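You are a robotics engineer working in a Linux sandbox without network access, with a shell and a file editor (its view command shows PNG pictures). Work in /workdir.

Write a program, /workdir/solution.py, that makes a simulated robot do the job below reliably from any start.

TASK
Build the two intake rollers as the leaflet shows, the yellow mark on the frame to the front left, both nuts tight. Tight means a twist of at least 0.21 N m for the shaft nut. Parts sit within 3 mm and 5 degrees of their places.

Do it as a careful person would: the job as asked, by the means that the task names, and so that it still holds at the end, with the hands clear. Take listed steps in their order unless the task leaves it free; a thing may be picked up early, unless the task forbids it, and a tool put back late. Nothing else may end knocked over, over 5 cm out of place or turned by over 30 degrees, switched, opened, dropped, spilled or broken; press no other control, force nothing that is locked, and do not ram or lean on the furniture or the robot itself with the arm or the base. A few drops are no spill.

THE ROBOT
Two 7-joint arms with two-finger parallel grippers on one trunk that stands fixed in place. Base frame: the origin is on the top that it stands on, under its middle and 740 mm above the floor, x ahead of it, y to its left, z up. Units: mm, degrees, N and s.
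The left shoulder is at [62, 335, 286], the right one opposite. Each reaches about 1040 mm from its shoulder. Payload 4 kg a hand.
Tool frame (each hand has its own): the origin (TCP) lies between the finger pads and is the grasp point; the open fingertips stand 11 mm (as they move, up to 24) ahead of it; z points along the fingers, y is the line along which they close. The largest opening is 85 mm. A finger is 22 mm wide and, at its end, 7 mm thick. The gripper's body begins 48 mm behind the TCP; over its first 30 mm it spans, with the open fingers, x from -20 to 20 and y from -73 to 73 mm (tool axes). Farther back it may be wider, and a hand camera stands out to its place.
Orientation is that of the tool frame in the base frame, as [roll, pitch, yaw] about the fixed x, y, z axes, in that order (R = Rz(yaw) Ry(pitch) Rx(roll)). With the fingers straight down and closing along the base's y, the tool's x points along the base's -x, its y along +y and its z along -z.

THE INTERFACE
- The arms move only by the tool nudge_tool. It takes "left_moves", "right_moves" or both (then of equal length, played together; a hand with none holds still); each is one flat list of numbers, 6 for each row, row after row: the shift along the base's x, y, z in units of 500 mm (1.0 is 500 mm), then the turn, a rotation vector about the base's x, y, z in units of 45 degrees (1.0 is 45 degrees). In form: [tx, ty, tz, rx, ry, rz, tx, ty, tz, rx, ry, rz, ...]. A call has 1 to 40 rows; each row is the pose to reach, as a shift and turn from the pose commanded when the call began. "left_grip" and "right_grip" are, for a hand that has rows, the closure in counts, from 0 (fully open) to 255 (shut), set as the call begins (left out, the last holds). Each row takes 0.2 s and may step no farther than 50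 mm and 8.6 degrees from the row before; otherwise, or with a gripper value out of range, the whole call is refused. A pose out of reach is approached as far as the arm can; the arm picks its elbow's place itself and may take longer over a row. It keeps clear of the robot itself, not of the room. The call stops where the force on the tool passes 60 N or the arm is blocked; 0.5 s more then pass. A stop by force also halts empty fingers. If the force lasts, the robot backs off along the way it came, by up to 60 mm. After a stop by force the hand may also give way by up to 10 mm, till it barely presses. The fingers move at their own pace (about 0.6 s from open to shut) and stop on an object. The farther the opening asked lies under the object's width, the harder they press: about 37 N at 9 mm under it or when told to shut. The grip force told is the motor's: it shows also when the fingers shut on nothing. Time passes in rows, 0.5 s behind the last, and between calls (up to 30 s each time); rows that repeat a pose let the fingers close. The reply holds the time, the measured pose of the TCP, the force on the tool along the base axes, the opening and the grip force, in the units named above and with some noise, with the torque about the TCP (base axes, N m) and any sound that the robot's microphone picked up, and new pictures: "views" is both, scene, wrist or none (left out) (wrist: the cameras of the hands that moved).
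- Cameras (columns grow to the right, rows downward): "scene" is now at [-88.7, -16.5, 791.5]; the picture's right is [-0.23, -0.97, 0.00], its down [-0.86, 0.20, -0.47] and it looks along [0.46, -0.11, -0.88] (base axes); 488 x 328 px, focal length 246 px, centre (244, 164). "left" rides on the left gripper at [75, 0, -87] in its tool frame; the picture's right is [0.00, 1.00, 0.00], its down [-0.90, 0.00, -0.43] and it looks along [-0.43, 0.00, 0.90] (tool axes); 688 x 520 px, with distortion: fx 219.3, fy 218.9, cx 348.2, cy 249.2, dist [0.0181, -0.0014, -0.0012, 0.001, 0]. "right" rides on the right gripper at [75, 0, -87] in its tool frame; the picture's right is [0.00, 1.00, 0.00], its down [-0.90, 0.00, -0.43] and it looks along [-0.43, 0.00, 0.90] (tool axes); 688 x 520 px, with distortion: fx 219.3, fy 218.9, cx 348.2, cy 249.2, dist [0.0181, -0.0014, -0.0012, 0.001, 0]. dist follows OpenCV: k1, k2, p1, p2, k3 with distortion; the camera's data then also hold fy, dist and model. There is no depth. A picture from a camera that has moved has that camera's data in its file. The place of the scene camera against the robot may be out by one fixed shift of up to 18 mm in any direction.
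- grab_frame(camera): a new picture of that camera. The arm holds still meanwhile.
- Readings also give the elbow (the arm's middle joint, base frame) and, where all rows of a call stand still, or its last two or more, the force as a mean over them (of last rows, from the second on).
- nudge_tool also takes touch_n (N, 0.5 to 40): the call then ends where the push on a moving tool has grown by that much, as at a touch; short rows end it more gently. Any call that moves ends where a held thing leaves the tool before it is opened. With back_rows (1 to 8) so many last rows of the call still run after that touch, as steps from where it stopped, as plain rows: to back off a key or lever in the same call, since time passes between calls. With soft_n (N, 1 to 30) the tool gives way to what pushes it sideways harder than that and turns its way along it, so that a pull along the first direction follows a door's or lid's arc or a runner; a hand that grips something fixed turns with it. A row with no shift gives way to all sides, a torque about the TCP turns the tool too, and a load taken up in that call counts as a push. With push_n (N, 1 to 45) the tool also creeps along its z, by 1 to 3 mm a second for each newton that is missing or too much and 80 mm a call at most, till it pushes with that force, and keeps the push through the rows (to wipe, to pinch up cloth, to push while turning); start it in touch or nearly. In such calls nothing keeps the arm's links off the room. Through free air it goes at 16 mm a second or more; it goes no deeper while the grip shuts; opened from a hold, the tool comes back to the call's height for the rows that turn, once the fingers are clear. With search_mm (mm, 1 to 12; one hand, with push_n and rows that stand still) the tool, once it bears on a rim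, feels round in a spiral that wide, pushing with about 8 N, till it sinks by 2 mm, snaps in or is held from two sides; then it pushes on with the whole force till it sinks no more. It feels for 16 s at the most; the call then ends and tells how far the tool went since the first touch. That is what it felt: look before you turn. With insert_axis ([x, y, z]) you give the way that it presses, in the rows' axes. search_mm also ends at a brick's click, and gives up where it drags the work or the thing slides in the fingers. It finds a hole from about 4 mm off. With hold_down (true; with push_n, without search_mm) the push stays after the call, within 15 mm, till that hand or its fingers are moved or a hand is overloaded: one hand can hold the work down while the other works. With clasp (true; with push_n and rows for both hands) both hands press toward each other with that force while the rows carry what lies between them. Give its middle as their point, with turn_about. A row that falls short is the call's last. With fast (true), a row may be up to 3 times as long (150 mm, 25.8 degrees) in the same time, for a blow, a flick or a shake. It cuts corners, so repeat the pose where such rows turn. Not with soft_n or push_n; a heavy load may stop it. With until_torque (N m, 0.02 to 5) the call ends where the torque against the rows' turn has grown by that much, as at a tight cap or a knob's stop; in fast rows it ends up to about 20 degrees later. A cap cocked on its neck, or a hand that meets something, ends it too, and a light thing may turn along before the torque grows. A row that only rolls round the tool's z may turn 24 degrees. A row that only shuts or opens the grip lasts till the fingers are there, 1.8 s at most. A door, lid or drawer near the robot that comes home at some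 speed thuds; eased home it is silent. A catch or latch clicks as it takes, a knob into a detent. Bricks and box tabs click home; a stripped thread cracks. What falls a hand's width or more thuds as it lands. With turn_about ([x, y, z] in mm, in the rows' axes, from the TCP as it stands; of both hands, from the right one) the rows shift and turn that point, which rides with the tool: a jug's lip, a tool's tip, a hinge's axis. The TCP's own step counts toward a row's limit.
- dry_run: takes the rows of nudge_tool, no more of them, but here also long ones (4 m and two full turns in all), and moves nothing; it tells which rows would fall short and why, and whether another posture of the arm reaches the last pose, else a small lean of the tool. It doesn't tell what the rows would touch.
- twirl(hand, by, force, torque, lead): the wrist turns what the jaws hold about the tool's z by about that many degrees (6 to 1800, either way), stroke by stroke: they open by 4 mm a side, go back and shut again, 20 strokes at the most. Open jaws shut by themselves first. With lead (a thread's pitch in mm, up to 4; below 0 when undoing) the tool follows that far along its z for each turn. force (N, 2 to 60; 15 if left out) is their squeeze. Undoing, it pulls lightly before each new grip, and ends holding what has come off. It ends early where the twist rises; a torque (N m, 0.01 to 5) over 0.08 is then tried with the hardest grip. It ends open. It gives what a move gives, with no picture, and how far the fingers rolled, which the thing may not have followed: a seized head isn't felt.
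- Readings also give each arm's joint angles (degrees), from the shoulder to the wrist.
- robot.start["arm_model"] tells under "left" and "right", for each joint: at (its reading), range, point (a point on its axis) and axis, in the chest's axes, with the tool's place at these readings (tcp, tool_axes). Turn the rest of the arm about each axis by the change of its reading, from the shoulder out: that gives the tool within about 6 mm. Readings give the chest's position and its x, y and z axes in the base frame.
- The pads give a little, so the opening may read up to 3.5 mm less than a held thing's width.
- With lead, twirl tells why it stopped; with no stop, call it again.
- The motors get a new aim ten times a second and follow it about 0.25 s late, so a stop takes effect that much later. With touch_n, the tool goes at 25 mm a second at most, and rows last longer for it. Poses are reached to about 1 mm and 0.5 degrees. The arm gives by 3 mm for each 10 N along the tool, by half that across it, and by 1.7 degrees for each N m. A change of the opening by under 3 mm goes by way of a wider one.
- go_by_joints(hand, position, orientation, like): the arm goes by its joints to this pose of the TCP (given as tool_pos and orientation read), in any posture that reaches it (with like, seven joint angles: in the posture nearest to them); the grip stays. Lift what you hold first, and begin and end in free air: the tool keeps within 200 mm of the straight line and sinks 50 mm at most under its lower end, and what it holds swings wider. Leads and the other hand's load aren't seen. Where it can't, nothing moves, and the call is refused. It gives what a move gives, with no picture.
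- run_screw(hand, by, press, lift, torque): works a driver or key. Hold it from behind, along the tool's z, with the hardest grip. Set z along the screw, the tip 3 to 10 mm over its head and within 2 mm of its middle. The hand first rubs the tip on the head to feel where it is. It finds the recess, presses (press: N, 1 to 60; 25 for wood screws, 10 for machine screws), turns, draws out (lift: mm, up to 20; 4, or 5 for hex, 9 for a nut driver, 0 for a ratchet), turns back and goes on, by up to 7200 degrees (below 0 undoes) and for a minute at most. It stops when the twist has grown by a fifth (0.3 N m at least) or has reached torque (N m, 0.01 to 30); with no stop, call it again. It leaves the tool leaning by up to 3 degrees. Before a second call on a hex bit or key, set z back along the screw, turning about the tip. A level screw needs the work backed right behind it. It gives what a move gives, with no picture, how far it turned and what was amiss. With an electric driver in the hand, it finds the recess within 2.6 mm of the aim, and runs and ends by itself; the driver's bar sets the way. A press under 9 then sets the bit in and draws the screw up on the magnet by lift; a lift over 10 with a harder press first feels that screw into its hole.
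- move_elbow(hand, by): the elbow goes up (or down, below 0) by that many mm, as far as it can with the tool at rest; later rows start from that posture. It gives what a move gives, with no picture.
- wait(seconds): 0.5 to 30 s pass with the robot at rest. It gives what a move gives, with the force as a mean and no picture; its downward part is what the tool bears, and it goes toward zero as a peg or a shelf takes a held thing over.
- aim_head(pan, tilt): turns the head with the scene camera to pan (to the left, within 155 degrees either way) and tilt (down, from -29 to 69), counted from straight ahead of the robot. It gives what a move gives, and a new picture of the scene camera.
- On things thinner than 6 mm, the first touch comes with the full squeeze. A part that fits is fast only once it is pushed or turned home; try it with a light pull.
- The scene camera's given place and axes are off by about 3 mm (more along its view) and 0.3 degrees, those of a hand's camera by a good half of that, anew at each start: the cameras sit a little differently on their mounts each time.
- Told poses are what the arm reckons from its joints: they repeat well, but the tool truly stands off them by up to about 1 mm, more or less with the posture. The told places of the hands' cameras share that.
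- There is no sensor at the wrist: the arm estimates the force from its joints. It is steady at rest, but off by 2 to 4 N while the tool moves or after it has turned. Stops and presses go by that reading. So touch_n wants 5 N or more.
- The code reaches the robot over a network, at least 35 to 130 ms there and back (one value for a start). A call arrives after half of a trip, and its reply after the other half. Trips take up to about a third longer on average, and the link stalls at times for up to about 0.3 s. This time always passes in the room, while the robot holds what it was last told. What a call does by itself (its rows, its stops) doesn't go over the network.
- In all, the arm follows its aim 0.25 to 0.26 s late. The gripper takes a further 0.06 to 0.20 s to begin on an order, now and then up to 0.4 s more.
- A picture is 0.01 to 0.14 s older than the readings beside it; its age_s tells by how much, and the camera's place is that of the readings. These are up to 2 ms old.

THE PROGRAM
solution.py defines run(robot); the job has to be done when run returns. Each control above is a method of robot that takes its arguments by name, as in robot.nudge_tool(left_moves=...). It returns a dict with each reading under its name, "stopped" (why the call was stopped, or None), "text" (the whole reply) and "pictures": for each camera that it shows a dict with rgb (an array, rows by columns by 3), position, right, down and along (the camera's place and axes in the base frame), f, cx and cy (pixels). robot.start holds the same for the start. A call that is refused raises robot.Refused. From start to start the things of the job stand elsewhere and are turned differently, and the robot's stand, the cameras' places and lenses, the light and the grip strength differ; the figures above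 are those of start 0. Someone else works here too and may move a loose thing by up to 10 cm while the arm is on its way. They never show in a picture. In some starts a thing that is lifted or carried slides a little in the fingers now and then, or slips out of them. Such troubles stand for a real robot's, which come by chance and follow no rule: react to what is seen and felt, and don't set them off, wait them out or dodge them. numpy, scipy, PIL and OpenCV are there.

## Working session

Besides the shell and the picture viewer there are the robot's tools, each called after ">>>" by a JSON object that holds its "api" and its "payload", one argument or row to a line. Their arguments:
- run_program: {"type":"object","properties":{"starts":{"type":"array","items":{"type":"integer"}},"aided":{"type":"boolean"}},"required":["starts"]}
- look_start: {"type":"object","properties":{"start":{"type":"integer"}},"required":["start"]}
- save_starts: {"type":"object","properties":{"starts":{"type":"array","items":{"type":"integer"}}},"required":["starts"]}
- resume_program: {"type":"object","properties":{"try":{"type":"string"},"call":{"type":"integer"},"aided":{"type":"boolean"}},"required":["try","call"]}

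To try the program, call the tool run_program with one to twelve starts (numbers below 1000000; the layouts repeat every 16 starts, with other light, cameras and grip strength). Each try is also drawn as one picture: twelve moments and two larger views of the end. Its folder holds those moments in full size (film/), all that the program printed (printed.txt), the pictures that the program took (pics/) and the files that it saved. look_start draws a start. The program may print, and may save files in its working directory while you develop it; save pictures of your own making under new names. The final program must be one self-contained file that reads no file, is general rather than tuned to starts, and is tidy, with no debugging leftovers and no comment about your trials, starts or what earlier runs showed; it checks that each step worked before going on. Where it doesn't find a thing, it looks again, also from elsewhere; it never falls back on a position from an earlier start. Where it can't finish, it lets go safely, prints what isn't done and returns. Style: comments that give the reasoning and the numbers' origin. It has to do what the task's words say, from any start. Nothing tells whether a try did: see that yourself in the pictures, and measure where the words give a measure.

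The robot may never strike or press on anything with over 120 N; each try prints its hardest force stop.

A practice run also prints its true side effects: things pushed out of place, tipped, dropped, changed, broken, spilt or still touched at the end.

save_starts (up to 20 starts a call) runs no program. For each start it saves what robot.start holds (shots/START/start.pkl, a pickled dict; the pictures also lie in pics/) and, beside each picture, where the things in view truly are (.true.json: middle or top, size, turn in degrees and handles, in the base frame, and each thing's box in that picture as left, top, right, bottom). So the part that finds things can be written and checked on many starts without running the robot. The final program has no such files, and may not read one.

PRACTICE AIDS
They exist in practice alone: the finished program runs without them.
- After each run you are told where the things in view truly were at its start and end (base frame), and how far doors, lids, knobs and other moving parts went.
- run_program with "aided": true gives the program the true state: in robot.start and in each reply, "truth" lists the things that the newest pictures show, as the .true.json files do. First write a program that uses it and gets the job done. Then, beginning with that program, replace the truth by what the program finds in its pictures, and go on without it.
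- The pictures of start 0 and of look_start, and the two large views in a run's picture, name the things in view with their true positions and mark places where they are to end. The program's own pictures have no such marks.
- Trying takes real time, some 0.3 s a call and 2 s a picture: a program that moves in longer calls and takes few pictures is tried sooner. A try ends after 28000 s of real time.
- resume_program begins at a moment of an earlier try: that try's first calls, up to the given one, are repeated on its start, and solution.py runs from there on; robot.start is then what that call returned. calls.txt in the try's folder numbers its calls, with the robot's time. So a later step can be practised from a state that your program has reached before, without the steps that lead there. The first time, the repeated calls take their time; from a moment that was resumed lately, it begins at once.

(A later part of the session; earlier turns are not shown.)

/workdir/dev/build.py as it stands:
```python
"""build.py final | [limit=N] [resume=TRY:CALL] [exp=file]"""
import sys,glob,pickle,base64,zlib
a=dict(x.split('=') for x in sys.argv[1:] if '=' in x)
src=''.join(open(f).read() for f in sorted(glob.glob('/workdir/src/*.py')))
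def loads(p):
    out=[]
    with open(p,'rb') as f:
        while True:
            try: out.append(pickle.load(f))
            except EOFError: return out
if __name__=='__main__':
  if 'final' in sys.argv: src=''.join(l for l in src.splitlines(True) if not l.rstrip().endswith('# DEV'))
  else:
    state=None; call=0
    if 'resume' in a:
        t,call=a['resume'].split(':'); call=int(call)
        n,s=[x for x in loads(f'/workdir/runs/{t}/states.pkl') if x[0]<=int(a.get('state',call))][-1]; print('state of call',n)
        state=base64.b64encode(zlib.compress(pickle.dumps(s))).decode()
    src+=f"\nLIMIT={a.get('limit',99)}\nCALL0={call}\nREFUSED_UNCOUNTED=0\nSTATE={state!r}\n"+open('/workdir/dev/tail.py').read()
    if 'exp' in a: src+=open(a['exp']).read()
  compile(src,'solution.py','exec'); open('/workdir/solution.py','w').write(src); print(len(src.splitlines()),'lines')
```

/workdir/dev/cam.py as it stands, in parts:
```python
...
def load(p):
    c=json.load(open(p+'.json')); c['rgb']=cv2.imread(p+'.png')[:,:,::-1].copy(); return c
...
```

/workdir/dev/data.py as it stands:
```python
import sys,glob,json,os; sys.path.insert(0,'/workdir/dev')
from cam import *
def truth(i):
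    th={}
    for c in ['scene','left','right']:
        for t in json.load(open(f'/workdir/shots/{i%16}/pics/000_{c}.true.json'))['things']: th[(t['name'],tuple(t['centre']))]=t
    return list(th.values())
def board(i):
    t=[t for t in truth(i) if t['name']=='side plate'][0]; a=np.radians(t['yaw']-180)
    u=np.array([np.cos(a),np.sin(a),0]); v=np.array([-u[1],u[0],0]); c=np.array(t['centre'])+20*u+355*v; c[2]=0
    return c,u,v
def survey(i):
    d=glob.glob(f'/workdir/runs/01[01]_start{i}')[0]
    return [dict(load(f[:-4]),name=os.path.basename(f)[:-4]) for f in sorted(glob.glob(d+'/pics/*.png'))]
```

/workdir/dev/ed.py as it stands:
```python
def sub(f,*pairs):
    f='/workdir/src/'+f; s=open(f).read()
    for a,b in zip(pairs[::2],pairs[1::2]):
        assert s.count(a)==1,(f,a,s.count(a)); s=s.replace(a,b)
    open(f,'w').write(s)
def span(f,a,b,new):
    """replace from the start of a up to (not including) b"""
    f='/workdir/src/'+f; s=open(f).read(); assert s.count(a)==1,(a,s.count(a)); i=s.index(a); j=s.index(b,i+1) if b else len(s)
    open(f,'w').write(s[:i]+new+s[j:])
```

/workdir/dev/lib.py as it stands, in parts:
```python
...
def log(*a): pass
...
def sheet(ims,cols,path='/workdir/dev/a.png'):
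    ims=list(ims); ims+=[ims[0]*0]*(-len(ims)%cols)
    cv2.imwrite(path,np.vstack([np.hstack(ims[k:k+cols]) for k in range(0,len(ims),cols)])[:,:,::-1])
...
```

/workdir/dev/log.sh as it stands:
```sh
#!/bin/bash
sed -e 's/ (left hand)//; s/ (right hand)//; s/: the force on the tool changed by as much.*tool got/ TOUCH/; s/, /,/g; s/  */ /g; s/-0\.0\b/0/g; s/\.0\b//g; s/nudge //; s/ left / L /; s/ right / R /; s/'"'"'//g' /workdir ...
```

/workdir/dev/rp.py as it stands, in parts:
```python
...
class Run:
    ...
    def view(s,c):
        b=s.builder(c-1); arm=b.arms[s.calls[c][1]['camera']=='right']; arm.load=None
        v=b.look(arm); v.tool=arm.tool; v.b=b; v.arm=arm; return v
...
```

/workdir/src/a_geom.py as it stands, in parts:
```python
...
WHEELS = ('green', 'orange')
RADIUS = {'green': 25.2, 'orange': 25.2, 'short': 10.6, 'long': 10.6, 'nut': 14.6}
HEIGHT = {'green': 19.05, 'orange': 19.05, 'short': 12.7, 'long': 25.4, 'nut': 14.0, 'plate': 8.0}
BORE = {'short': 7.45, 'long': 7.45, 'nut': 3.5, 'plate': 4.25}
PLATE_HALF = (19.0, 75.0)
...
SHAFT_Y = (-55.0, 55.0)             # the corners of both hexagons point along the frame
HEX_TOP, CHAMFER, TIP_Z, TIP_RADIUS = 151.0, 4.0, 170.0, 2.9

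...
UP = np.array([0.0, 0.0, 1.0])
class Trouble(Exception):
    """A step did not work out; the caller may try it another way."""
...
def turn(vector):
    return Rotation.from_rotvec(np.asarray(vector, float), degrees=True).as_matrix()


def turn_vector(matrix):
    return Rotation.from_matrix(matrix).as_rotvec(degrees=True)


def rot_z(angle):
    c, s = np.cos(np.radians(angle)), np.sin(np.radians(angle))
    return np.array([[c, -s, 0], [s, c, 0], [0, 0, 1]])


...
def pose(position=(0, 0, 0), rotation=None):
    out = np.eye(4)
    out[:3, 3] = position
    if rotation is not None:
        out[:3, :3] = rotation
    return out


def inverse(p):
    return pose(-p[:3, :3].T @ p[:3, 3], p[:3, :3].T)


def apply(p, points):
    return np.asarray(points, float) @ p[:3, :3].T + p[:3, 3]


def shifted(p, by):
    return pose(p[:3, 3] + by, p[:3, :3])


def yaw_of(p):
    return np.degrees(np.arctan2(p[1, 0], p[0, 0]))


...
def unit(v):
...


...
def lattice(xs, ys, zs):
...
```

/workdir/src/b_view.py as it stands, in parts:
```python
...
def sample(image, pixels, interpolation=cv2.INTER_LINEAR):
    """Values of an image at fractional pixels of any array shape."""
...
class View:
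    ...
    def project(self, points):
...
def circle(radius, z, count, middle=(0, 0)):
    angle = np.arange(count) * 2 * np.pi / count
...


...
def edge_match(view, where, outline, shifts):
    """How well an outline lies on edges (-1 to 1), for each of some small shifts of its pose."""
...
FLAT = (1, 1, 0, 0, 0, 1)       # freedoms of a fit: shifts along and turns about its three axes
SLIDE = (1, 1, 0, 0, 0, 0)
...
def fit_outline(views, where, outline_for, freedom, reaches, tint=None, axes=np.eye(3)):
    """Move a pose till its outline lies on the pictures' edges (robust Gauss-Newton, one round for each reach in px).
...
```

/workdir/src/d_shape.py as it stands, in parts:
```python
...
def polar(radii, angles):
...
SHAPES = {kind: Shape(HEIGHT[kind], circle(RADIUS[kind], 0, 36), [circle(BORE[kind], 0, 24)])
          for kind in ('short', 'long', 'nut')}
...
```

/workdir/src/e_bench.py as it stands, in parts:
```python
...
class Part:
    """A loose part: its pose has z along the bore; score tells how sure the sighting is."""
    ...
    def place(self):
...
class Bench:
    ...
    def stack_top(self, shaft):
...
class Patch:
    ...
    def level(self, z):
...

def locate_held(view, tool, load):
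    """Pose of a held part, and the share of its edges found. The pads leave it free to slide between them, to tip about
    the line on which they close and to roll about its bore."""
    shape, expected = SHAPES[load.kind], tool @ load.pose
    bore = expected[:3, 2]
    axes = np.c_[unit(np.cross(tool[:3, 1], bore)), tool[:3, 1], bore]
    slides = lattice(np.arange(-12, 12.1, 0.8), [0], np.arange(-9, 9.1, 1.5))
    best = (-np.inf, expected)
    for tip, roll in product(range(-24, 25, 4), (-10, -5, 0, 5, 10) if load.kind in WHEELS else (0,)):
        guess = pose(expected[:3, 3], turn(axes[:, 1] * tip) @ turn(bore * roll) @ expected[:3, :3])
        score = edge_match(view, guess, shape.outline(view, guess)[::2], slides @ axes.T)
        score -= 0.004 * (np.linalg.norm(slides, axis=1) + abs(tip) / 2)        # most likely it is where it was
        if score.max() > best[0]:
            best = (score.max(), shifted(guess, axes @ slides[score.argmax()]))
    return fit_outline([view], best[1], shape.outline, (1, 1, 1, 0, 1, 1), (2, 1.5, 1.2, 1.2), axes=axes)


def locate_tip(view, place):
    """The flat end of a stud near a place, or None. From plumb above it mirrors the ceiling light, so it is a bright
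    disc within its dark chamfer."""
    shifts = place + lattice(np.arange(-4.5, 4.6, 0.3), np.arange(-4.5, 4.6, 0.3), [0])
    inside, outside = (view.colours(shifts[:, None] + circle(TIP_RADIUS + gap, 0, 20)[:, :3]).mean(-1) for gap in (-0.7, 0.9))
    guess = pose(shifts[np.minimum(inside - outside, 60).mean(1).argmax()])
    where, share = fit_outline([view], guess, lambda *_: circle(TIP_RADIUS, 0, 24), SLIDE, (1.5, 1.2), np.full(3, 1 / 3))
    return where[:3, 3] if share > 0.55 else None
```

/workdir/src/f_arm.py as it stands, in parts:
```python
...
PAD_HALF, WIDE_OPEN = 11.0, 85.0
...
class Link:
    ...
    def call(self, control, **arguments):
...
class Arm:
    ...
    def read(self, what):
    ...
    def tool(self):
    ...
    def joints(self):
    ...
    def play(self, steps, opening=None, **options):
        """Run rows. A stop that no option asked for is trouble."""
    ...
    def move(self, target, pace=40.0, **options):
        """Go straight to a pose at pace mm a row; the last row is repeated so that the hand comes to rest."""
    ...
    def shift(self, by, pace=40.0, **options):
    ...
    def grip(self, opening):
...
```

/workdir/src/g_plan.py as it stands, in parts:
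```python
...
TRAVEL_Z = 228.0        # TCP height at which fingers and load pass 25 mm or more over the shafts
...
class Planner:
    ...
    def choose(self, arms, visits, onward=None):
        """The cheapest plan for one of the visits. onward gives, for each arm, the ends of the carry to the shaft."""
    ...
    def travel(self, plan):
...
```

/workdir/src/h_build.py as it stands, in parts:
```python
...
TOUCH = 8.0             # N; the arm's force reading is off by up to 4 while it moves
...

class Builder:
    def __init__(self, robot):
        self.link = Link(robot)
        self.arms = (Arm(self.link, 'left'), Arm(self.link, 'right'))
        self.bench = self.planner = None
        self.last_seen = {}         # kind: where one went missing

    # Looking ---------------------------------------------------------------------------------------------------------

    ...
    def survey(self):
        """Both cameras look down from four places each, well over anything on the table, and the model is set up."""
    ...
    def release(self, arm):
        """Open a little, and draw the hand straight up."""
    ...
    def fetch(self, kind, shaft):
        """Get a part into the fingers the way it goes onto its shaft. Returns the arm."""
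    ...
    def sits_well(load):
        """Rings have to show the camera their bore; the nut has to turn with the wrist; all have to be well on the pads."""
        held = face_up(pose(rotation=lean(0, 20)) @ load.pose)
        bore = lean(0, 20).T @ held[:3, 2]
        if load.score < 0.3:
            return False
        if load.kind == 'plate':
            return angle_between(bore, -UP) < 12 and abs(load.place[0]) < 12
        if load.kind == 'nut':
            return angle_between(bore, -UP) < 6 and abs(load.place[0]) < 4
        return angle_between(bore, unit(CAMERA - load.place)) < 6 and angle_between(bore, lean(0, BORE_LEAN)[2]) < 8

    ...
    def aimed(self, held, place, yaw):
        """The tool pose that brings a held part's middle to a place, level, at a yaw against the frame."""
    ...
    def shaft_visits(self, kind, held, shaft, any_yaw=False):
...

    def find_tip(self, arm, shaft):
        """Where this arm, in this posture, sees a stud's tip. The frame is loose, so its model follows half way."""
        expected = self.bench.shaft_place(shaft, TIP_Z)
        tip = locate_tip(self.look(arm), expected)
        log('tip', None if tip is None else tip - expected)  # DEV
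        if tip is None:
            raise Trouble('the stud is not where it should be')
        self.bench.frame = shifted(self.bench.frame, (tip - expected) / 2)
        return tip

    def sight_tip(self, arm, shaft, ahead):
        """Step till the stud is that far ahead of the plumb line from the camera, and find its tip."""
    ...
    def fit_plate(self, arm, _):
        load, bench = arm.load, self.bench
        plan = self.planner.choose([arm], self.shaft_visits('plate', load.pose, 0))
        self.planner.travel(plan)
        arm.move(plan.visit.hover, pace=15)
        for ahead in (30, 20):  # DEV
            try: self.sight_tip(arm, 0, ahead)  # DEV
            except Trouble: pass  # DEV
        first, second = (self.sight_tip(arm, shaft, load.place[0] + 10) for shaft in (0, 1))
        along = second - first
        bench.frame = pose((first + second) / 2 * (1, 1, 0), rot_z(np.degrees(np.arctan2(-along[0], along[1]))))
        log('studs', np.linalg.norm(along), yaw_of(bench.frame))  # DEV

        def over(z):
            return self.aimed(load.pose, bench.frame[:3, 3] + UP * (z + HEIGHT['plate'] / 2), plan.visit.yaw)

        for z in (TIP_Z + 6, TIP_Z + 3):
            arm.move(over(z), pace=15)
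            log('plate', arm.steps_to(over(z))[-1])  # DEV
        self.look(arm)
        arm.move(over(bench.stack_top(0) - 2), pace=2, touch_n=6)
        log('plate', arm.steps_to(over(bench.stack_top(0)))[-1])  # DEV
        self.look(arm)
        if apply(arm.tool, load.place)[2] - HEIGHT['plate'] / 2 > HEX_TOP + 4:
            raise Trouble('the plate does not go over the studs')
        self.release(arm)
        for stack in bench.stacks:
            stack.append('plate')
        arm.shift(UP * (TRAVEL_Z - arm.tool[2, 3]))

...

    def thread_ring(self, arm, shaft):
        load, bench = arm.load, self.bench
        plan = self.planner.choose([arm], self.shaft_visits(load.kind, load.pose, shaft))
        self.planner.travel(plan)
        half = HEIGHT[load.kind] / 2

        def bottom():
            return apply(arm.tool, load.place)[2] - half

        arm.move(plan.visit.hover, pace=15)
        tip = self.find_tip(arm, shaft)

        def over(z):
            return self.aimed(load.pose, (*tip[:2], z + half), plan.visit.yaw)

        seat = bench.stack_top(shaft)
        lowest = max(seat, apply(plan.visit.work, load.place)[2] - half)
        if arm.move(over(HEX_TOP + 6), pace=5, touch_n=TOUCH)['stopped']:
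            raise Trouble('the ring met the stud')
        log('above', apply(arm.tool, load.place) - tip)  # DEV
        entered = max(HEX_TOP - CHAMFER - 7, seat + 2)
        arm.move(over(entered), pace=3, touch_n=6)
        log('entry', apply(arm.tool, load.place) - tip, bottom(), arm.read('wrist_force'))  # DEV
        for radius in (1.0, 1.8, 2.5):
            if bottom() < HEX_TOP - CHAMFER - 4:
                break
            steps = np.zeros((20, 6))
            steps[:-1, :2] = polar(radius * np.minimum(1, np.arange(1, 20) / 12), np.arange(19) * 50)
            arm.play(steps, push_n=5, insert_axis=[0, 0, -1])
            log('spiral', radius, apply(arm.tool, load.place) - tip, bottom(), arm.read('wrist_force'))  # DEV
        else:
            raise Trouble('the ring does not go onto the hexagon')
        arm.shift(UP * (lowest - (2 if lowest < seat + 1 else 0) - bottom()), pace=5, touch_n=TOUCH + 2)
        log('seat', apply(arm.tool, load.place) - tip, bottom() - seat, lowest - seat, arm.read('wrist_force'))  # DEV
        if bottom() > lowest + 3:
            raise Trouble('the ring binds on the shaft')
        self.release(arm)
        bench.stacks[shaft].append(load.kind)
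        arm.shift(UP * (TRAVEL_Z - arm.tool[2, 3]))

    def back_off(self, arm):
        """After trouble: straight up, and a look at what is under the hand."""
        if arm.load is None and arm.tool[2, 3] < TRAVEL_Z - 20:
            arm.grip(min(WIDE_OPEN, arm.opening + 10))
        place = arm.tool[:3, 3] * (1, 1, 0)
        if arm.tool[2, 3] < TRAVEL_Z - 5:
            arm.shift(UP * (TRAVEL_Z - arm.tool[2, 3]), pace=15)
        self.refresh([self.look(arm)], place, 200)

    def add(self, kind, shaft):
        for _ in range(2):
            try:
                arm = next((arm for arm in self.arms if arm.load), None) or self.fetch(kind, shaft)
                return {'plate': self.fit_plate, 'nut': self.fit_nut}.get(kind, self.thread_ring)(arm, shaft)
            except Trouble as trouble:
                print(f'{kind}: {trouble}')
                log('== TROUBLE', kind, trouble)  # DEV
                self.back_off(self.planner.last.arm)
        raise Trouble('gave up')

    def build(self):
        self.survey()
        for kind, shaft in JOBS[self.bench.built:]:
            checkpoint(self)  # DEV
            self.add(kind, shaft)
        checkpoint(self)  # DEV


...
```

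View /workdir/dev/a.png

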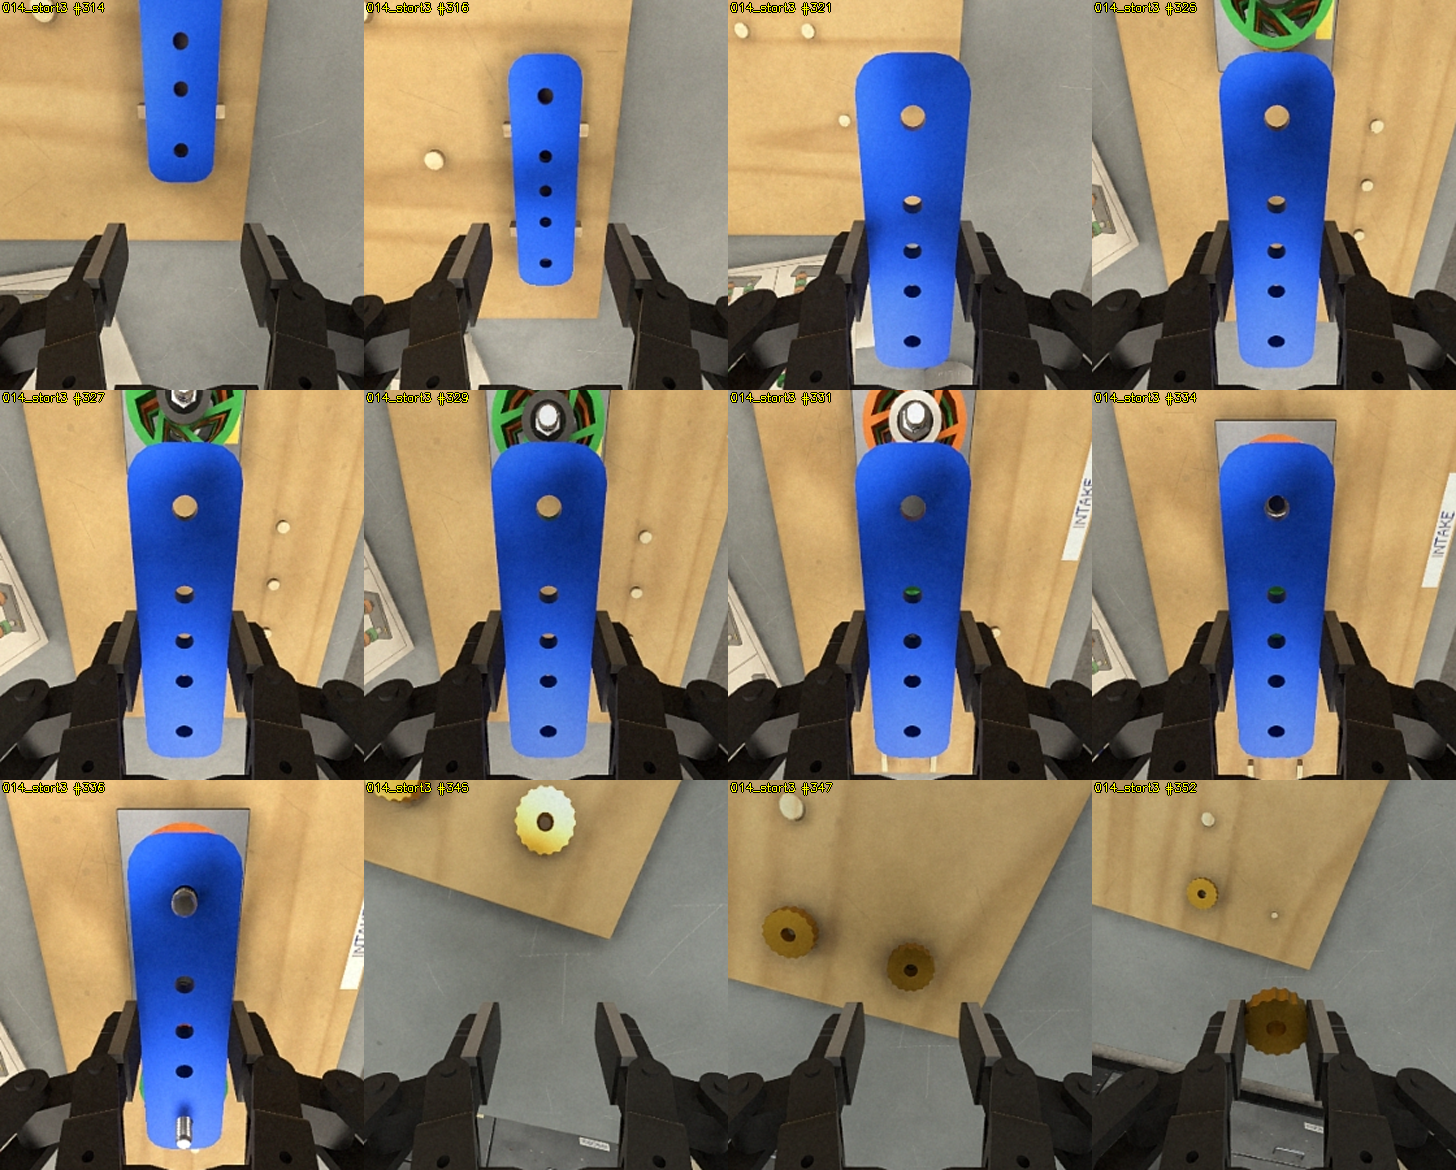

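```bash
cd /workdir/dev && ./log.sh 014_start3 | grep -B1 "held nut" | tr '\n' ' ' | sed 's/-- /\n/g'; cat > t7.py <<'E'
from rp import *
ims=[]
R=Run('014_start3')
cs=[int(l.split()[0][1:]) for l,m in zip(*(lambda L:(L,L[1:]))(open(R.dir+'/log.txt').read().split('\n'))) if m.startswith('held nut')]
for c in [345,347]+cs[:4]:
    v=R.view(c)
    p=apply(v.tool,(0,0,21-7)) if c>347 else np.array([424.8,440.7,26])
    h=20
    s=np.linspace(-h,h,400); P=p+s[None,:,None]*v.tool[:3,1]-s[:,None,None]*v.tool[:3,0]
    im=np.clip(sample(v.rgb,v.project(P),cv2.INTER_CUBIC)*(1 if c==345 else 1.8),0,255).astype(np.uint8)
    for r in (14,3.5):
        for a in range(0,360,10): cv2.circle(im,(int(200+r*200/h*np.cos(np.radians(a))),int(200+r*200/h*np.sin(np.radians(a)))),1,(255,0,0),-1)
    ims.append(im)
sheet(ims,3)
E
python3 t7.py
```

```text
#352 pic left held nut [-4.6 -0.1 26.5] moved [-1.2 3.9 -5.4] [3 1 0.2] 0.51 
#366 pic left held nut [-6.8 0.1 29.6] moved [-2.1 6.1 -9.2] [8.6 2.9 1] 0.59 
#380 pic left held nut [-4.3 -0.4 26.8] moved [-1.6 3.5 -5.8] [3.9 2.2 -0.1] 0.51 
#394 pic left held nut [-5 -0.1 28.9] moved [-3.4 4 -8.4] [3.7 3.4 0.9] 0.48 
#412 pic left held nut [-4.3 -0.3 27.6] moved [-3 3.7 -7.2] [3.7 3.3 -0.9] 0.45 
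#426 pic left held nut [-5.8 -0.3 30] moved [-3.9 4.7 -9.2] [4.4 4 0] 0.51 
#440 pic left held nut [-6.6 -0.1 29.4] moved [-4.5 5.2 -9] [6.7 6.1 0.3] 0.57 
#454 pic left held nut [-5.5 -0.1 28.4] moved [-2.8 5.1 -7.8] [7.7 4.4 -0.1] 0.56 
```

View /workdir/dev/a.png

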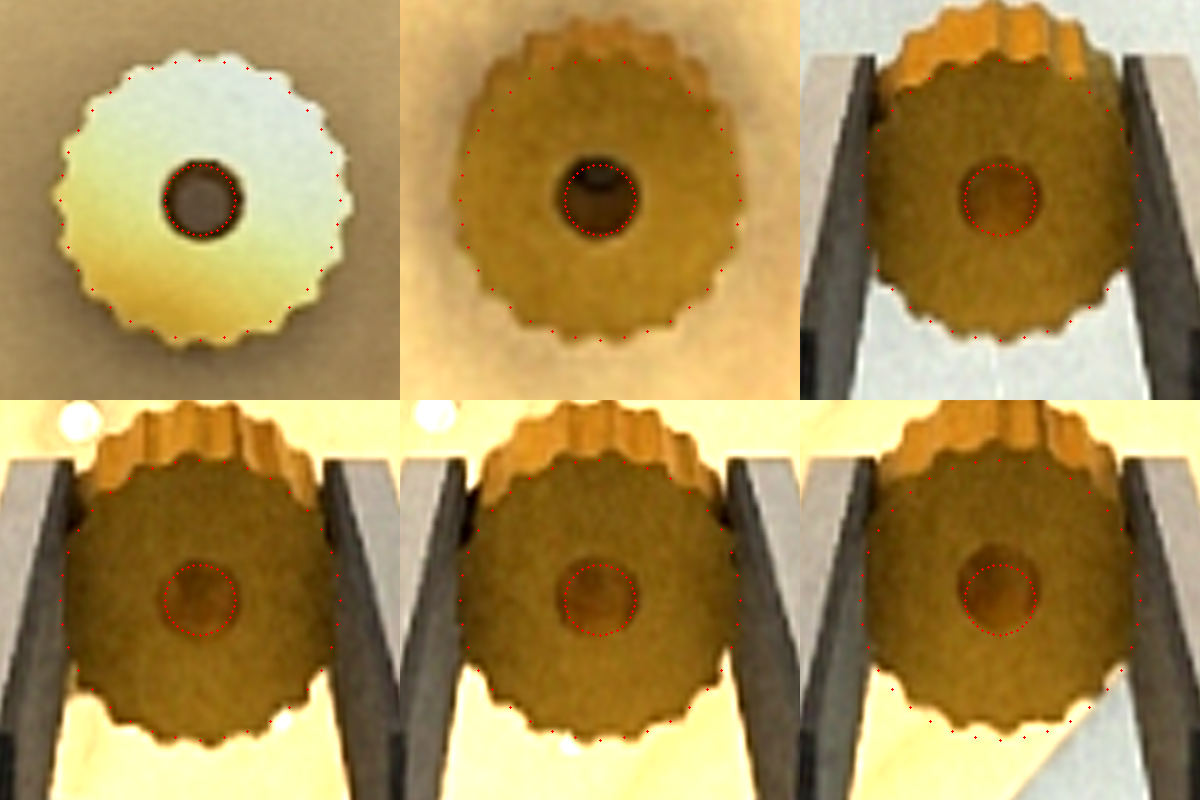

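```bash
cd /workdir/dev && python3 - <<'E'
from ed import *
sub('a_geom.py',"'nut': 14.6}","'nut': 14.3}","'nut': 3.5,","'nut': 4.0,")
span('e_bench.py',"def locate_held(","def locate_tip",'''def locate_held(view, tool, load):
    """Pose of a held part, and the share of its edges found. The pads leave it free to slide between them, to tip about
    the line on which they close and to roll about its bore."""
    shape, expected = SHAPES[load.kind], tool @ load.pose
    bore = expected[:3, 2]
    axes = np.c_[unit(np.cross(tool[:3, 1], bore)), tool[:3, 1], bore]
    if abs(bore @ tool[:3, 1]) > 0.7:       # held by its faces
        axes = tool[:3, :3]

    def outline(view, where):
        """Where the part sinks into a pad, the edge is the pad's."""
        rows = shape.outline(view, where)
        x, y, _ = np.abs(apply(inverse(tool) @ where, rows[:, :3])).T
        return rows[(x > PAD_HALF) | (y < view.opening / 2 - 1.2)]

    slides = lattice(np.arange(-12, 12.1, 0.8), [0], np.arange(-9, 9.1, 1.5))
    best = (-np.inf, expected)
    for tip, roll in product(range(-24, 25, 4), (-10, -5, 0, 5, 10) if load.kind in WHEELS else (0,)):
        guess = pose(expected[:3, 3], turn(axes[:, 1] * tip) @ turn(bore * roll) @ expected[:3, :3])
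        score = edge_match(view, guess, outline(view, guess)[::2], slides @ axes.T)
        score -= 0.004 * (np.linalg.norm(slides, axis=1) + abs(tip) / 2)        # most likely it is where it was
        if score.max() > best[0]:
            best = (score.max(), shifted(guess, axes @ slides[score.argmax()]))
    moved = fit_outline([view], best[1], outline, (1, 1, 1, 0, 1, 1), (2, 1.5, 1.2, 1.2), axes=axes)
    # One picture tells the depth less well than the grasp did, so that stands unless it clearly fits worse.
    unmoved = fit_outline([view], expected, outline, FLAT, (3, 2, 1.5, 1.2), axes=axes)
    log('   fits', moved[1], moved[0][:3, 3] - expected[:3, 3], turn_vector(moved[0][:3, :3] @ expected[:3, :3].T), unmoved[1])  # DEV
    return moved if moved[1] > unmoved[1] + 0.08 else unmoved


''')
E
cat > t7.py <<'E'
from rp import *
import lib
lib.log=lambda *a:print(*[np.round(x,2) if not isinstance(x,str) else x for x in a],end=' ')
for name in ('014_start3','013_start3'):
  R=Run(name); L=open(R.dir+'/log.txt').read().split('\n')
  for k,(l,m) in enumerate(zip(L,L[1:])):
    if m.startswith('held') and 'grip' in L[k-2]:
        c=int(l.split()[0][1:]); v=R.view(c); kind=m.split()[1]; loc,mv,rv=[np.array(x.split(']')[0].split(),float) for x in m.split('[')[1:]]
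        if kind in WHEELS: continue
        P=pose(apply(v.tool,loc)-mv,rot_z(yaw_of(v.tool)+90)); print(c,kind,end=' ')
        w,s=locate_held(v,v.tool,Part(kind,inverse(v.tool)@P)); print('->',w[:3,3]-P[:3,3])
        print('        off by 4 down',end=''); w,s=locate_held(v,v.tool,Part(kind,inverse(v.tool)@shifted(P,UP*4))); print('->',w[:3,3]-P[:3,3])
E
python3 t7.py | sed 's/  */ /g'
```

```text
321 plate fits 0.79 [ 0.43 -0.35 -0.65] [-0. 0.86 0.06] 0.71 -> [ 0.43 -0.35 -0.65]
 off by 4 down fits 0.79 [ 0.43 -0.35 -4.65] [-0. 0.86 0.06] 0.26 -> [ 0.43 -0.35 -0.65]
352 nut fits 0.63 [-0.65 3.08 -4.31] [4.79 1.63 1.29] 0.56 -> [ 0.31 -0.63 -0. ]
 off by 4 down fits 0.62 [ 1.63 -4.97 1.54] [-4.07 -1.29 -1.21] 0.26 -> [ 1.63 -4.97 5.54]
366 nut fits 0.67 [-1.32 3.09 -4.63] [ 4.83 1.53 -1.26] 0.67 -> [ 0.32 -0.63 -0. ]
 off by 4 down fits 0.67 [-1.28 3. -8.49] [ 4.79 1.51 -1.4 ] 0.27 -> [-1.28 3. -4.49]
380 nut fits 0.68 [-0.47 1.48 -2.61] [2.57 1.49 0.19] 0.66 -> [ 0.47 -0.57 -0. ]
 off by 4 down fits 0.67 [-0.74 2.36 -7.68] [3.2 1.87 0.51] 0.27 -> [-0.74 2.36 -3.68]
394 nut fits 0.62 [ 1.76 -1.73 1.46] [ 0.2 0.18 -0.18] 0.61 -> [ 0.82 -0.9 -0. ]
 off by 4 down fits 0.62 [ 3.71 -3.88 0.85] [-2.82 -2.49 -0.9 ] 0.2 -> [ 3.71 -3.88 4.85]
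412 nut fits 0.61 [-1.35 1.74 -3.93] [ 3.44 3.09 -0.19] 0.59 -> [ 0.92 -0.73 0. ]
 off by 4 down fits 0.61 [-2.1 3.09 -9.86] [ 4.37 3.94 -0.03] 0.26 -> [-2.1 3.09 -5.86]
426 nut fits 0.64 [-2.04 2.44 -5.02] [3.49 3.21 0.89] 0.59 -> [ 0.57 -0.93 0. ]
 off by 4 down fits 0.62 [ 3.16 -3.66 0.59] [-2.59 -2.28 -1.78] 0.24 -> [ 3.16 -3.66 4.59]
440 nut fits 0.72 [-2.8 3.51 -5.64] [4.15 3.79 0.77] 0.69 -> [ 0.22 -0.23 0. ]
 off by 4 down fits 0.72 [-2.85 3.54 -9.72] [4.09 3.76 1.01] 0.27 -> [-2.85 3.54 -5.72]
454 nut fits 0.66 [-2. 2.66 -4.35] [ 3.8 2.18 -0.08] 0.66 -> [-0.14 -0.39 -0. ]
 off by 4 down fits 0.7 [-0.87 1.8 -6.7 ] [ 2.44 1.39 -0.48] 0.28 -> [-0.87 1.8 -2.7 ]
32 long fits 0.9 [0.21 0.3 0.57] [-0.13 0.3 -0.42] 0.89 -> [0.25 0.3 0. ]
 off by 4 down fits 0.9 [ 0.21 0.3 -3.41] [-0.13 0.3 -0.44] 0.72 -> [0.21 0.3 0.59]
51 short fits 0.97 [0.24 0.39 0.47] [ 0.42 -0.25 -0.11] 0.9 -> [0.24 0.38 0. ]
 off by 4 down fits 0.97 [ 0.24 0.39 -3.49] [ 0.42 -0.24 -0.11] 0.77 -> [0.24 0.39 0.51]
111 short fits 0.85 [-0.81 -0.25 0.98] [2.14 1.25 0.2 ] 0.81 -> [-0.69 -0.36 -0. ]
 off by 4 down fits 0.86 [-0.81 -0.25 -3.03] [2.18 1.27 0.18] 0.78 -> [-0.9 -0.07 4. ]
133 short fits 0.94 [-0.36 -0.82 0.62] [ 0.15 -0.05 0.06] 0.95 -> [-0.37 -0.83 0. ]
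 off by 4 down fits 0.94 [-0.36 -0.83 -3.4 ] [ 0.17 -0.05 0.06] 0.77 -> [-0.36 -0.83 0.6 ]
193 short fits 0.98 [ 0.31 -0.14 0.5 ] [-0.1 -0.06 0. ] 0.97 -> [ 0.31 -0.15 0. ]
 off by 4 down fits 0.98 [ 0.31 -0.14 -3.5 ] [-0.1 -0.06 -0. ] 0.8 -> [ 0.31 -0.14 0.5 ]
213 short fits 0.97 [-0.31 0.43 1.02] [-0.12 -0.57 -0.21] 0.95 -> [-0.33 0.43 0. ]
 off by 4 down fits 0.97 [-0.31 0.43 -2.99] [-0.12 -0.57 -0.21] 0.83 -> [-0.31 0.43 1.01]
280 short fits 0.96 [-0.23 0.73 0.98] [ 0.12 0.04 -0.03] 0.95 -> [-0.23 0.75 0. ]
 off by 4 down fits 0.96 [-0.23 0.73 -2.97] [ 0.1 0.03 -0.02] 0.85 -> [-0.23 0.73 1.03]
300 long fits 0.95 [ 0.12 -0.48 0.04] [ 0.04 0. -0.04] 0.95 -> [ 0.12 -0.49 0. ]
 off by 4 down fits 0.95 [ 0.12 -0.48 -3.99] [ 0.04 0. -0.04] 0.7 -> [ 0.12 -0.48 0.01]
```

```bash
cd /workdir/dev && python3 - <<'E'
from ed import *
span('e_bench.py',"    # One picture tells the depth less","def locate_tip",'''    if load.kind != 'nut':
        return moved
    # The nut's knurled rim tells its distance to 5 mm only, so that stays as it was unless it clearly fits worse.
    unmoved = fit_outline([view], expected, outline, SLIDE, (3, 2, 1.5, 1.2), axes=axes)
    return moved if moved[1] > unmoved[1] + 0.15 else unmoved


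''')
sub('h_build.py',"""        for ahead in (30, 20):  # DEV
            try: self.sight_tip(arm, 0, ahead)  # DEV
            except Trouble: pass  # DEV
""","","abs(load.place[0]) < 4","abs(load.place[0]) < 2")
E
cd ..; python3 dev/build.py resume=013_start3:308 state=309 limit=17
```

```text
state of call 309
1852 lines
```

>>> {"api": "resume_program", "payload": {
  "try": "013_start3",
  "call": 308
}}

```text
start 3: the program ran to its end; ended at 809 s after 56 calls; force stops 0; side effects: none; picture: runs/015_start3/film.png
truly, at the start (base frame, mm): long spacer middle [679.0, -60.0, 13.0], turned -34.0 degrees; green intake wheel middle [420.0, -75.0, 21.0], turned 107.0 degrees; short spacer middle [550.0, -170.0, 18.0], turned 14.0 degrees; orange intake wheel middle [464.0, 270.0, 21.0], turned 32.0 degrees; short spacer middle [351.0, 445.0, 6.0], turned 79.0 degrees; green intake wheel middle [320.0, 374.0, 10.0], turned 2.0 degrees; short spacer middle [570.0, 152.0, 18.0], turned -71.0 degrees; short spacer middle [581.0, 84.0, 18.0], turned -127.0 degrees; orange intake wheel middle [469.0, -361.0, 10.0], turned 100.0 degrees; short spacer middle [639.0, 115.0, 18.0], turned 13.0 degrees; green intake wheel middle [632.0, -234.0, 21.0], turned 125.0 degrees; short spacer middle [317.0, 527.0, 6.0], turned 104.0 degrees; orange intake wheel middle [556.0, 374.0, 21.0], turned -102.0 degrees; long spacer middle [632.0, 219.0, 24.0], turned -67.0 degrees; side plate middle [495.0, -265.0, 26.0], turned 180.0 degrees; shaft nut middle [425.0, 440.0, 19.0], turned 90.0 degrees
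truly, at the end (base frame, mm): green intake wheel middle [496.0, 35.0, 63.0], turned 90.0 degrees; orange intake wheel middle [495.0, 145.0, 51.0], turned 31.0 degrees; green intake wheel middle [496.0, 35.0, 126.0], turned -90.0 degrees; orange intake wheel middle [496.0, 35.0, 95.0], turned -150.0 degrees; green intake wheel middle [495.0, 145.0, 82.0], turned 150.0 degrees; short spacer middle [496.0, 34.0, 110.0], turned 57.0 degrees; orange intake wheel middle [495.0, 145.0, 114.0], turned -149.0 degrees; side plate middle [496.0, 90.0, 154.0], turned -90.0 degrees; shaft nut middle [496.0, 35.0, 165.0], turned 1.0 degrees; shaft nut middle [500.0, 440.0, 19.0], turned 90.0 degrees; intake frame middle [495.0, 90.0, 90.0], turned 90.0 degrees; intake kit board middle [515.0, 90.0, 11.0], turned 90.0 degrees; intake leaflet middle [205.0, -3.0, 133.0], turned 101.0 degrees
EXC SystemError('limit')
```

```bash
cd /workdir/dev; ./log.sh 015_start3 | tail -42 | cut -c1-420 | grep -v "^board"
```

```text
#350 t601 L 3 [-0.1 0.5 -23.9 -0.1 -0.1 -0.1] -> [495.1 37 203.8] F [0.4 -1.5 0.7] op 27.50
#351 t603 L 4 [50.3 53.4 0 0 0 0] -> [545.8 90.8 203.8] F [-2.1 -1.2 0.9] op 27.50
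#352 pic left
held nut [1.1 0.3 21] moved [0.2 0.2 0] [0 0 0] 0.57
tip [0.5 0.3 0]
#353 t605 L 6 [-49.6 -54.5 0.2 0.2 -0.1 -0.1] -> [495.9 36.1 205.3] F [-1.2 -0.6 -0.9] op 27.50
nut [-0.3 -0.3 14.3]
#354 t606 L 2 [0.3 0.2 -5.3 0.3 0 -0.1] -> [496.7 36.1 199] F [-1.3 -0.8 0.7] op 27.50
nut [0.5 -0.1 8]
#355 pic left
held nut [0.9 0.3 21] moved [0.2 0.1 0] [0 0 0] 0.55
#356 t623 L 5 [0 0 0 0 0 0] {push_n: 8,search_mm: 2} -> [496.3 36 192.6] F [-3.1 4.6 7.2] op 27.50 the left tool went since the first touch: [0.1,0,-0.8]
nut [0.3 -0.2 1.6]
#357 pic left
held nut [0.7 0.3 21] moved [0.2 0.2 0] [0 0 0] 0.54
#358 t684 twirl L {by: 1800,lead: 1.25,torque: 0.35} -> [495.4 34.4 189.7] F [-3.1 0.3 -0.6] op 42.00 fingers rolled: 820 strokes: 6
twirl [0.2 -0.7 -1.3] [6.5 45.3 -53.4 79.2 36.9 73 171] [-61 22 20]
#359 pic left
#360 t756 twirl L {by: 1800,lead: 1.25,torque: 0.35} -> [495.7 34.5 188] F [-4.3 0.7 -0.2] op 42.00 fingers rolled: 900 strokes: 6
twirl [0.2 -0.8 -3] [5.3 46.6 -55.6 78.9 38 73.8 171.1] [-70 -9 3]
#361 pic left
#362 t808 twirl L {by: 1800,lead: 1.25,torque: 0.35} -> [495.5 34.9 186.8] F [-1.5 -1.8 -1.8] op 42.00 fingers rolled: 464 strokes: 5 stopped: the twist at the wrist rose to the torque asked for
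twirl [-0.2 -1.6 -4.2] [18.7 37.7 -26.2 79.8 16.6 65.9 64.7] [15 0 -3]
#363 pic left
#364 t809 L 3 [0 0 41.2 0 0 0] -> [495.4 34.6 227.9] F [-1.3 -0.1 -0.5] op 42.00
== checkpoint 364 (9 8) clock 809.00 real 753
Traceback (most recent call last):
 File "solution.py",line 1849,in run
 (experiment if experiment in globals() else _run)(robot)
 ~~~~~~~~~~~~~~~~~~~~~~~~~~~~~~~~~~~~~~~~~~~~~~~~~~~^^^^^^^
 File "solution.py",line 1788,in run
 Builder(robot).build()
 ~~~~~~~~~~~~~~~~~~~~^^
 File "solution.py",line 1782,in build
 checkpoint(self) # DEV
 ~~~~~~~~~~^^^^^^
 File "solution.py",line 1836,in checkpoint
 if sum(len(s) for s in b.stacks) >= LIMIT: raise SystemError(limit)
 ^^^^^^^^^^^^^^^^^^^^^^^^^^
SystemError: limit

== end 364 real 753
```

```bash
cd /workdir; cat > dev/exp1.py <<'E'
def experiment(robot):
    b=Builder(robot); b.survey(); arm=b.arms[0]
    def st(tag,r):
        t=[t for t in r.get('truth',[]) if t['name']=='shaft nut' and t['centre'][2]>100]
        log('X',tag,yaw_of(arm.tool),'Tz %.3f'%arm.read('torque')[2],t[:1])
    st('open',arm.play(np.zeros((2,6)),views='wrist'))
    arm.grip(0); st('shut',arm.play(np.zeros((2,6))))
    for i in range(14):
        st('+',arm.play(np.array([[0,0,0,0,0,-1.0]]*2),**({'views':'wrist'} if i%3==2 else {})))
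        if abs(arm.read('torque')[2])>0.75: break
    for i in range(10):
        st('-',arm.play(np.array([[0,0,0,0,0,1.0 if i<4 else 5]]*2),**({'views':'wrist'} if i%3==2 else {})))
    arm.grip(42); st('open',arm.play(np.zeros((2,6)),views='wrist'))
    r=b.link.call('twirl',hand='left',by=300,lead=1.25,torque=0.45); st('twirl',arm.play(np.zeros((2,6)),views='wrist'))
E
python3 dev/build.py resume=015_start3:363 state=364 exp=dev/exp1.py
```

```text
state of call 364
1866 lines
```

>>> {"api": "resume_program", "payload": {
  "try": "015_start3",
  "call": 363,
  "aided": true
}}

```text
start 3: the program ran to its end; ended at 850 s after 31 calls; force stops 0; side effects: none; picture: runs/016_start3/film.png
truly, at the start (base frame, mm): long spacer middle [679.0, -60.0, 13.0], turned -34.0 degrees; green intake wheel middle [420.0, -75.0, 21.0], turned 107.0 degrees; short spacer middle [550.0, -170.0, 18.0], turned 14.0 degrees; orange intake wheel middle [464.0, 270.0, 21.0], turned 32.0 degrees; short spacer middle [351.0, 445.0, 6.0], turned 79.0 degrees; green intake wheel middle [320.0, 374.0, 10.0], turned 2.0 degrees; short spacer middle [570.0, 152.0, 18.0], turned -71.0 degrees; short spacer middle [581.0, 84.0, 18.0], turned -127.0 degrees; orange intake wheel middle [469.0, -361.0, 10.0], turned 100.0 degrees; short spacer middle [639.0, 115.0, 18.0], turned 13.0 degrees; green intake wheel middle [632.0, -234.0, 21.0], turned 125.0 degrees; short spacer middle [317.0, 527.0, 6.0], turned 104.0 degrees; orange intake wheel middle [556.0, 374.0, 21.0], turned -102.0 degrees; long spacer middle [632.0, 219.0, 24.0], turned -67.0 degrees; side plate middle [495.0, -265.0, 26.0], turned 180.0 degrees; shaft nut middle [425.0, 440.0, 19.0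], turned 90.0 degrees
truly, at the end (base frame, mm): green intake wheel middle [496.0, 35.0, 63.0], turned 90.0 degrees; orange intake wheel middle [495.0, 145.0, 51.0], turned 31.0 degrees; green intake wheel middle [496.0, 35.0, 126.0], turned -90.0 degrees; orange intake wheel middle [496.0, 35.0, 95.0], turned -150.0 degrees; green intake wheel middle [495.0, 145.0, 82.0], turned 150.0 degrees; short spacer middle [496.0, 34.0, 110.0], turned 57.0 degrees; orange intake wheel middle [495.0, 145.0, 114.0], turned -149.0 degrees; side plate middle [496.0, 90.0, 154.0], turned -90.0 degrees; shaft nut middle [496.0, 35.0, 165.0], turned 0.0 degrees; shaft nut middle [500.0, 440.0, 19.0], turned 90.0 degrees; intake frame middle [495.0, 90.0, 90.0], turned 90.0 degrees; intake kit board middle [515.0, 90.0, 11.0], turned 90.0 degrees; intake leaflet middle [205.0, -3.0, 133.0], turned 101.0 degrees
```

```bash
cd /workdir/dev; ./log.sh 016_start3 | grep -E "^X|twirl|stopped|heard" | sed 's/name: shaft nut,//; s/,size.*yaw/ yaw/; s/,box.*//' | cut -c1-220
```

```text
X open -111.50 Tz -0.020 ({centre: [496,35,165] yaw: 1,tilt: 0,foot_top_z: [158,172]})
X shut -111.50 Tz -0.090 ({centre: [496,35,165] yaw: 1,tilt: 0,foot_top_z: [158,172]})
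X + -111.90 Tz 0.200 ({centre: [496,35,165] yaw: 1,tilt: 0,foot_top_z: [158,172]})
X + -113.00 Tz 0.310 ({centre: [496,35,165] yaw: 1,tilt: 0,foot_top_z: [158,172]})
X + -114.00 Tz 0.230 ({centre: [496,35,165] yaw: 1,tilt: 0,foot_top_z: [158,172]})
X + -114.90 Tz 0.320 ({centre: [496,35,165] yaw: 0,tilt: 0,foot_top_z: [158,172]})
X + -115.80 Tz 0.350 ({centre: [496,35,165] yaw: 0,tilt: 0,foot_top_z: [158,172]})
X + -116.70 Tz 0.290 ({centre: [496,35,165] yaw: 0,tilt: 0,foot_top_z: [158,172]})
X + -117.80 Tz 0.320 ({centre: [496,35,165] yaw: -1,tilt: 0,foot_top_z: [158,172]})
X + -118.80 Tz 0.250 ({centre: [496,35,165] yaw: -1,tilt: 0,foot_top_z: [158,172]})
X + -120.00 Tz 0.260 ({centre: [496,35,165] yaw: -1,tilt: 0,foot_top_z: [158,172]})
X + -121.00 Tz 0.310 ({centre: [496,35,165] yaw: -1,tilt: 0,foot_top_z: [158,172]})
X + -122.00 Tz 0.240 ({centre: [496,35,165] yaw: -2,tilt: 0,foot_top_z: [158,172]})
X + -123.00 Tz 0.320 ({centre: [496,35,165] yaw: -2,tilt: 0,foot_top_z: [158,172]})
X + -124.00 Tz 0.290 ({centre: [496,35,165] yaw: -2,tilt: 0,foot_top_z: [158,172]})
X + -125.10 Tz 0.140 ({centre: [496,35,165] yaw: -2,tilt: 0,foot_top_z: [158,172]})
X - -124.70 Tz -0.200 ({centre: [496,35,165] yaw: -2,tilt: 0,foot_top_z: [158,172]})
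X - -123.60 Tz -0.140 ({centre: [496,35,165] yaw: -2,tilt: 0,foot_top_z: [158,172]})
X - -122.60 Tz 0.010 ({centre: [496,35,165] yaw: -2,tilt: 0,foot_top_z: [158,172]})
X - -121.40 Tz -0.090 ({centre: [496,35,165] yaw: -2,tilt: 0,foot_top_z: [158,172]})
X - -116.50 Tz 0.000 ({centre: [496,35,165] yaw: -2,tilt: 0,foot_top_z: [158,172]})
X - -112.50 Tz -0.690 ({centre: [496,35,165] yaw: -2,tilt: 0,foot_top_z: [158,172]})
X - -107.20 Tz -0.320 ({centre: [496,35,165] yaw: 4,tilt: 0,foot_top_z: [158,172]})
X - -102.10 Tz -0.370 ({centre: [496,35,165] yaw: 9,tilt: 0,foot_top_z: [158,172]})
X - -96.90 Tz -0.180 ({centre: [496,35,165] yaw: 14,tilt: 0,foot_top_z: [158,172]})
X - -91.60 Tz -0.010 ({centre: [496,35,165] yaw: 19,tilt: 0,foot_top_z: [158,172]})
X open -91.60 Tz 0.130 ({centre: [496,35,165] yaw: 19,tilt: 0,foot_top_z: [158,172]})
#393 t849 twirl L {by: 300,lead: 1.25,torque: 0.45} -> [496 35.5 186.5] F [-2.4 0.2 -0.9] op 42.00 fingers rolled: 11 strokes: 2 stopped: the twist at the wrist rose to the torque asked for
X twirl -113.30 Tz -0.070 ({centre: [496,35,165] yaw: 0,tilt: 0,foot_top_z: [158,172]})
```

```bash
cd /workdir/dev
python3 - <<'E'
from ed import *
span('h_build.py',"    def thread_ring(","    def back_off",'''    def thread_ring(self, arm, shaft):
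        load, bench = arm.load, self.bench
        visit = self.approach(arm, shaft)
        tip = self.find_tip(arm, shaft)
        seat = bench.stack_top(shaft)
        lowest = max(seat, bottom(visit.work, load))

        def over(z, twist=0):
            return self.aimed(load.pose, (*tip[:2], z + HEIGHT[load.kind] / 2), visit.yaw + twist)

        def is_on():
            log('entry', apply(arm.tool, load.place) - tip, bottom(arm.tool, load), arm.read('wrist_force'))  # DEV
            return bottom(arm.tool, load) < LEDGE_Z - 3.5

        if arm.move(over(HEX_TOP + 6), pace=5, touch_n=TOUCH)['stopped'] and bottom(arm.tool, load) > TIP_Z - 4:
            raise Trouble('the ring met the stud')
        # The chamfer leads a ring on from 0.8 mm and 3 degrees off; beyond that it is found by feel.
        for twist in (0, 3, -3):
            arm.move(over(LEDGE_Z - 7, twist), pace=3, touch_n=6)
            if not is_on():
                self.rub(arm)
            if is_on():
                break
            arm.move(over(HEX_TOP + 1, -twist or 3))
        else:
            raise Trouble('the ring does not go onto the hexagon')
        for _ in range(2):
            arm.shift(UP * (lowest - (2 if lowest < seat + 1 else 0) - bottom(arm.tool, load)), pace=5, touch_n=TOUCH + 2)
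            log('seat', apply(arm.tool, load.place) - tip, bottom(arm.tool, load) - seat, lowest - seat, arm.read('wrist_force'))  # DEV
            if bottom(arm.tool, load) < lowest + 3:
                break
        else:
            raise Trouble('the ring binds on the shaft')
        self.release(arm)

    @staticmethod
    def rub(arm):
        """Press down lightly and feel round in a spiral of 2 mm."""
        steps = np.zeros((25, 6))
        steps[:-1, :2] = polar(np.linspace(0.5, 2.0, 24), np.arange(24) * 50)
        arm.play(steps, push_n=4, insert_axis=[0, 0, -1])

''')
sub('h_build.py',"    def find_tip(self",'''    def approach(self, arm, shaft):
        """Carry the held part to just over its stud. Returns the visit."""
        plan = self.planner.choose([arm], self.shaft_visits(arm.load.kind, arm.load.pose, shaft))
        self.planner.travel(plan)
        arm.move(plan.visit.hover, pace=15)
        return plan.visit

    def find_tip(self''',"class Builder:",'''def bottom(tool, load):
    """Height of the lower face of a part that is held level."""
    return apply(tool, load.place)[2] - HEIGHT[load.kind] / 2


class Builder:''')
span('h_build.py',"    def add(","    def build(",'''    def add(self, kind, shaft):
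        for _ in range(6):
            try:
                arm = next((arm for arm in self.arms if arm.load), None) or self.fetch(kind, shaft)
                {'plate': self.fit_plate, 'nut': self.fit_nut}.get(kind, self.thread_ring)(arm, shaft)
                self.bench.stacks[shaft].append(kind)
                arm.shift(UP * (TRAVEL_Z - arm.tool[2, 3]))
                self.planner.shunned.clear()
                return
            except Trouble as trouble:
                print(f'{kind}: {trouble}')
                log('== TROUBLE', kind, trouble)  # DEV
                plan = self.planner.last
                self.planner.shunned.append((plan.arm, plan.joints[-1]))
                self.back_off(plan.arm)
        raise Trouble('gave up')

''')
sub('a_geom.py',"HEX_TOP, CHAMFER, TIP_Z, TIP_RADIUS = 151.0, 4.0, 170.0, 2.9","LEDGE_Z, HEX_TOP = 147.0, 151.0      # foot and head of the hexagon's chamfer; a ring that is off catches at the foot\nTIP_Z, TIP_RADIUS = 170.0, 2.9")
E
cd ..; python3 dev/build.py limit=14
```

```text
1873 lines
```

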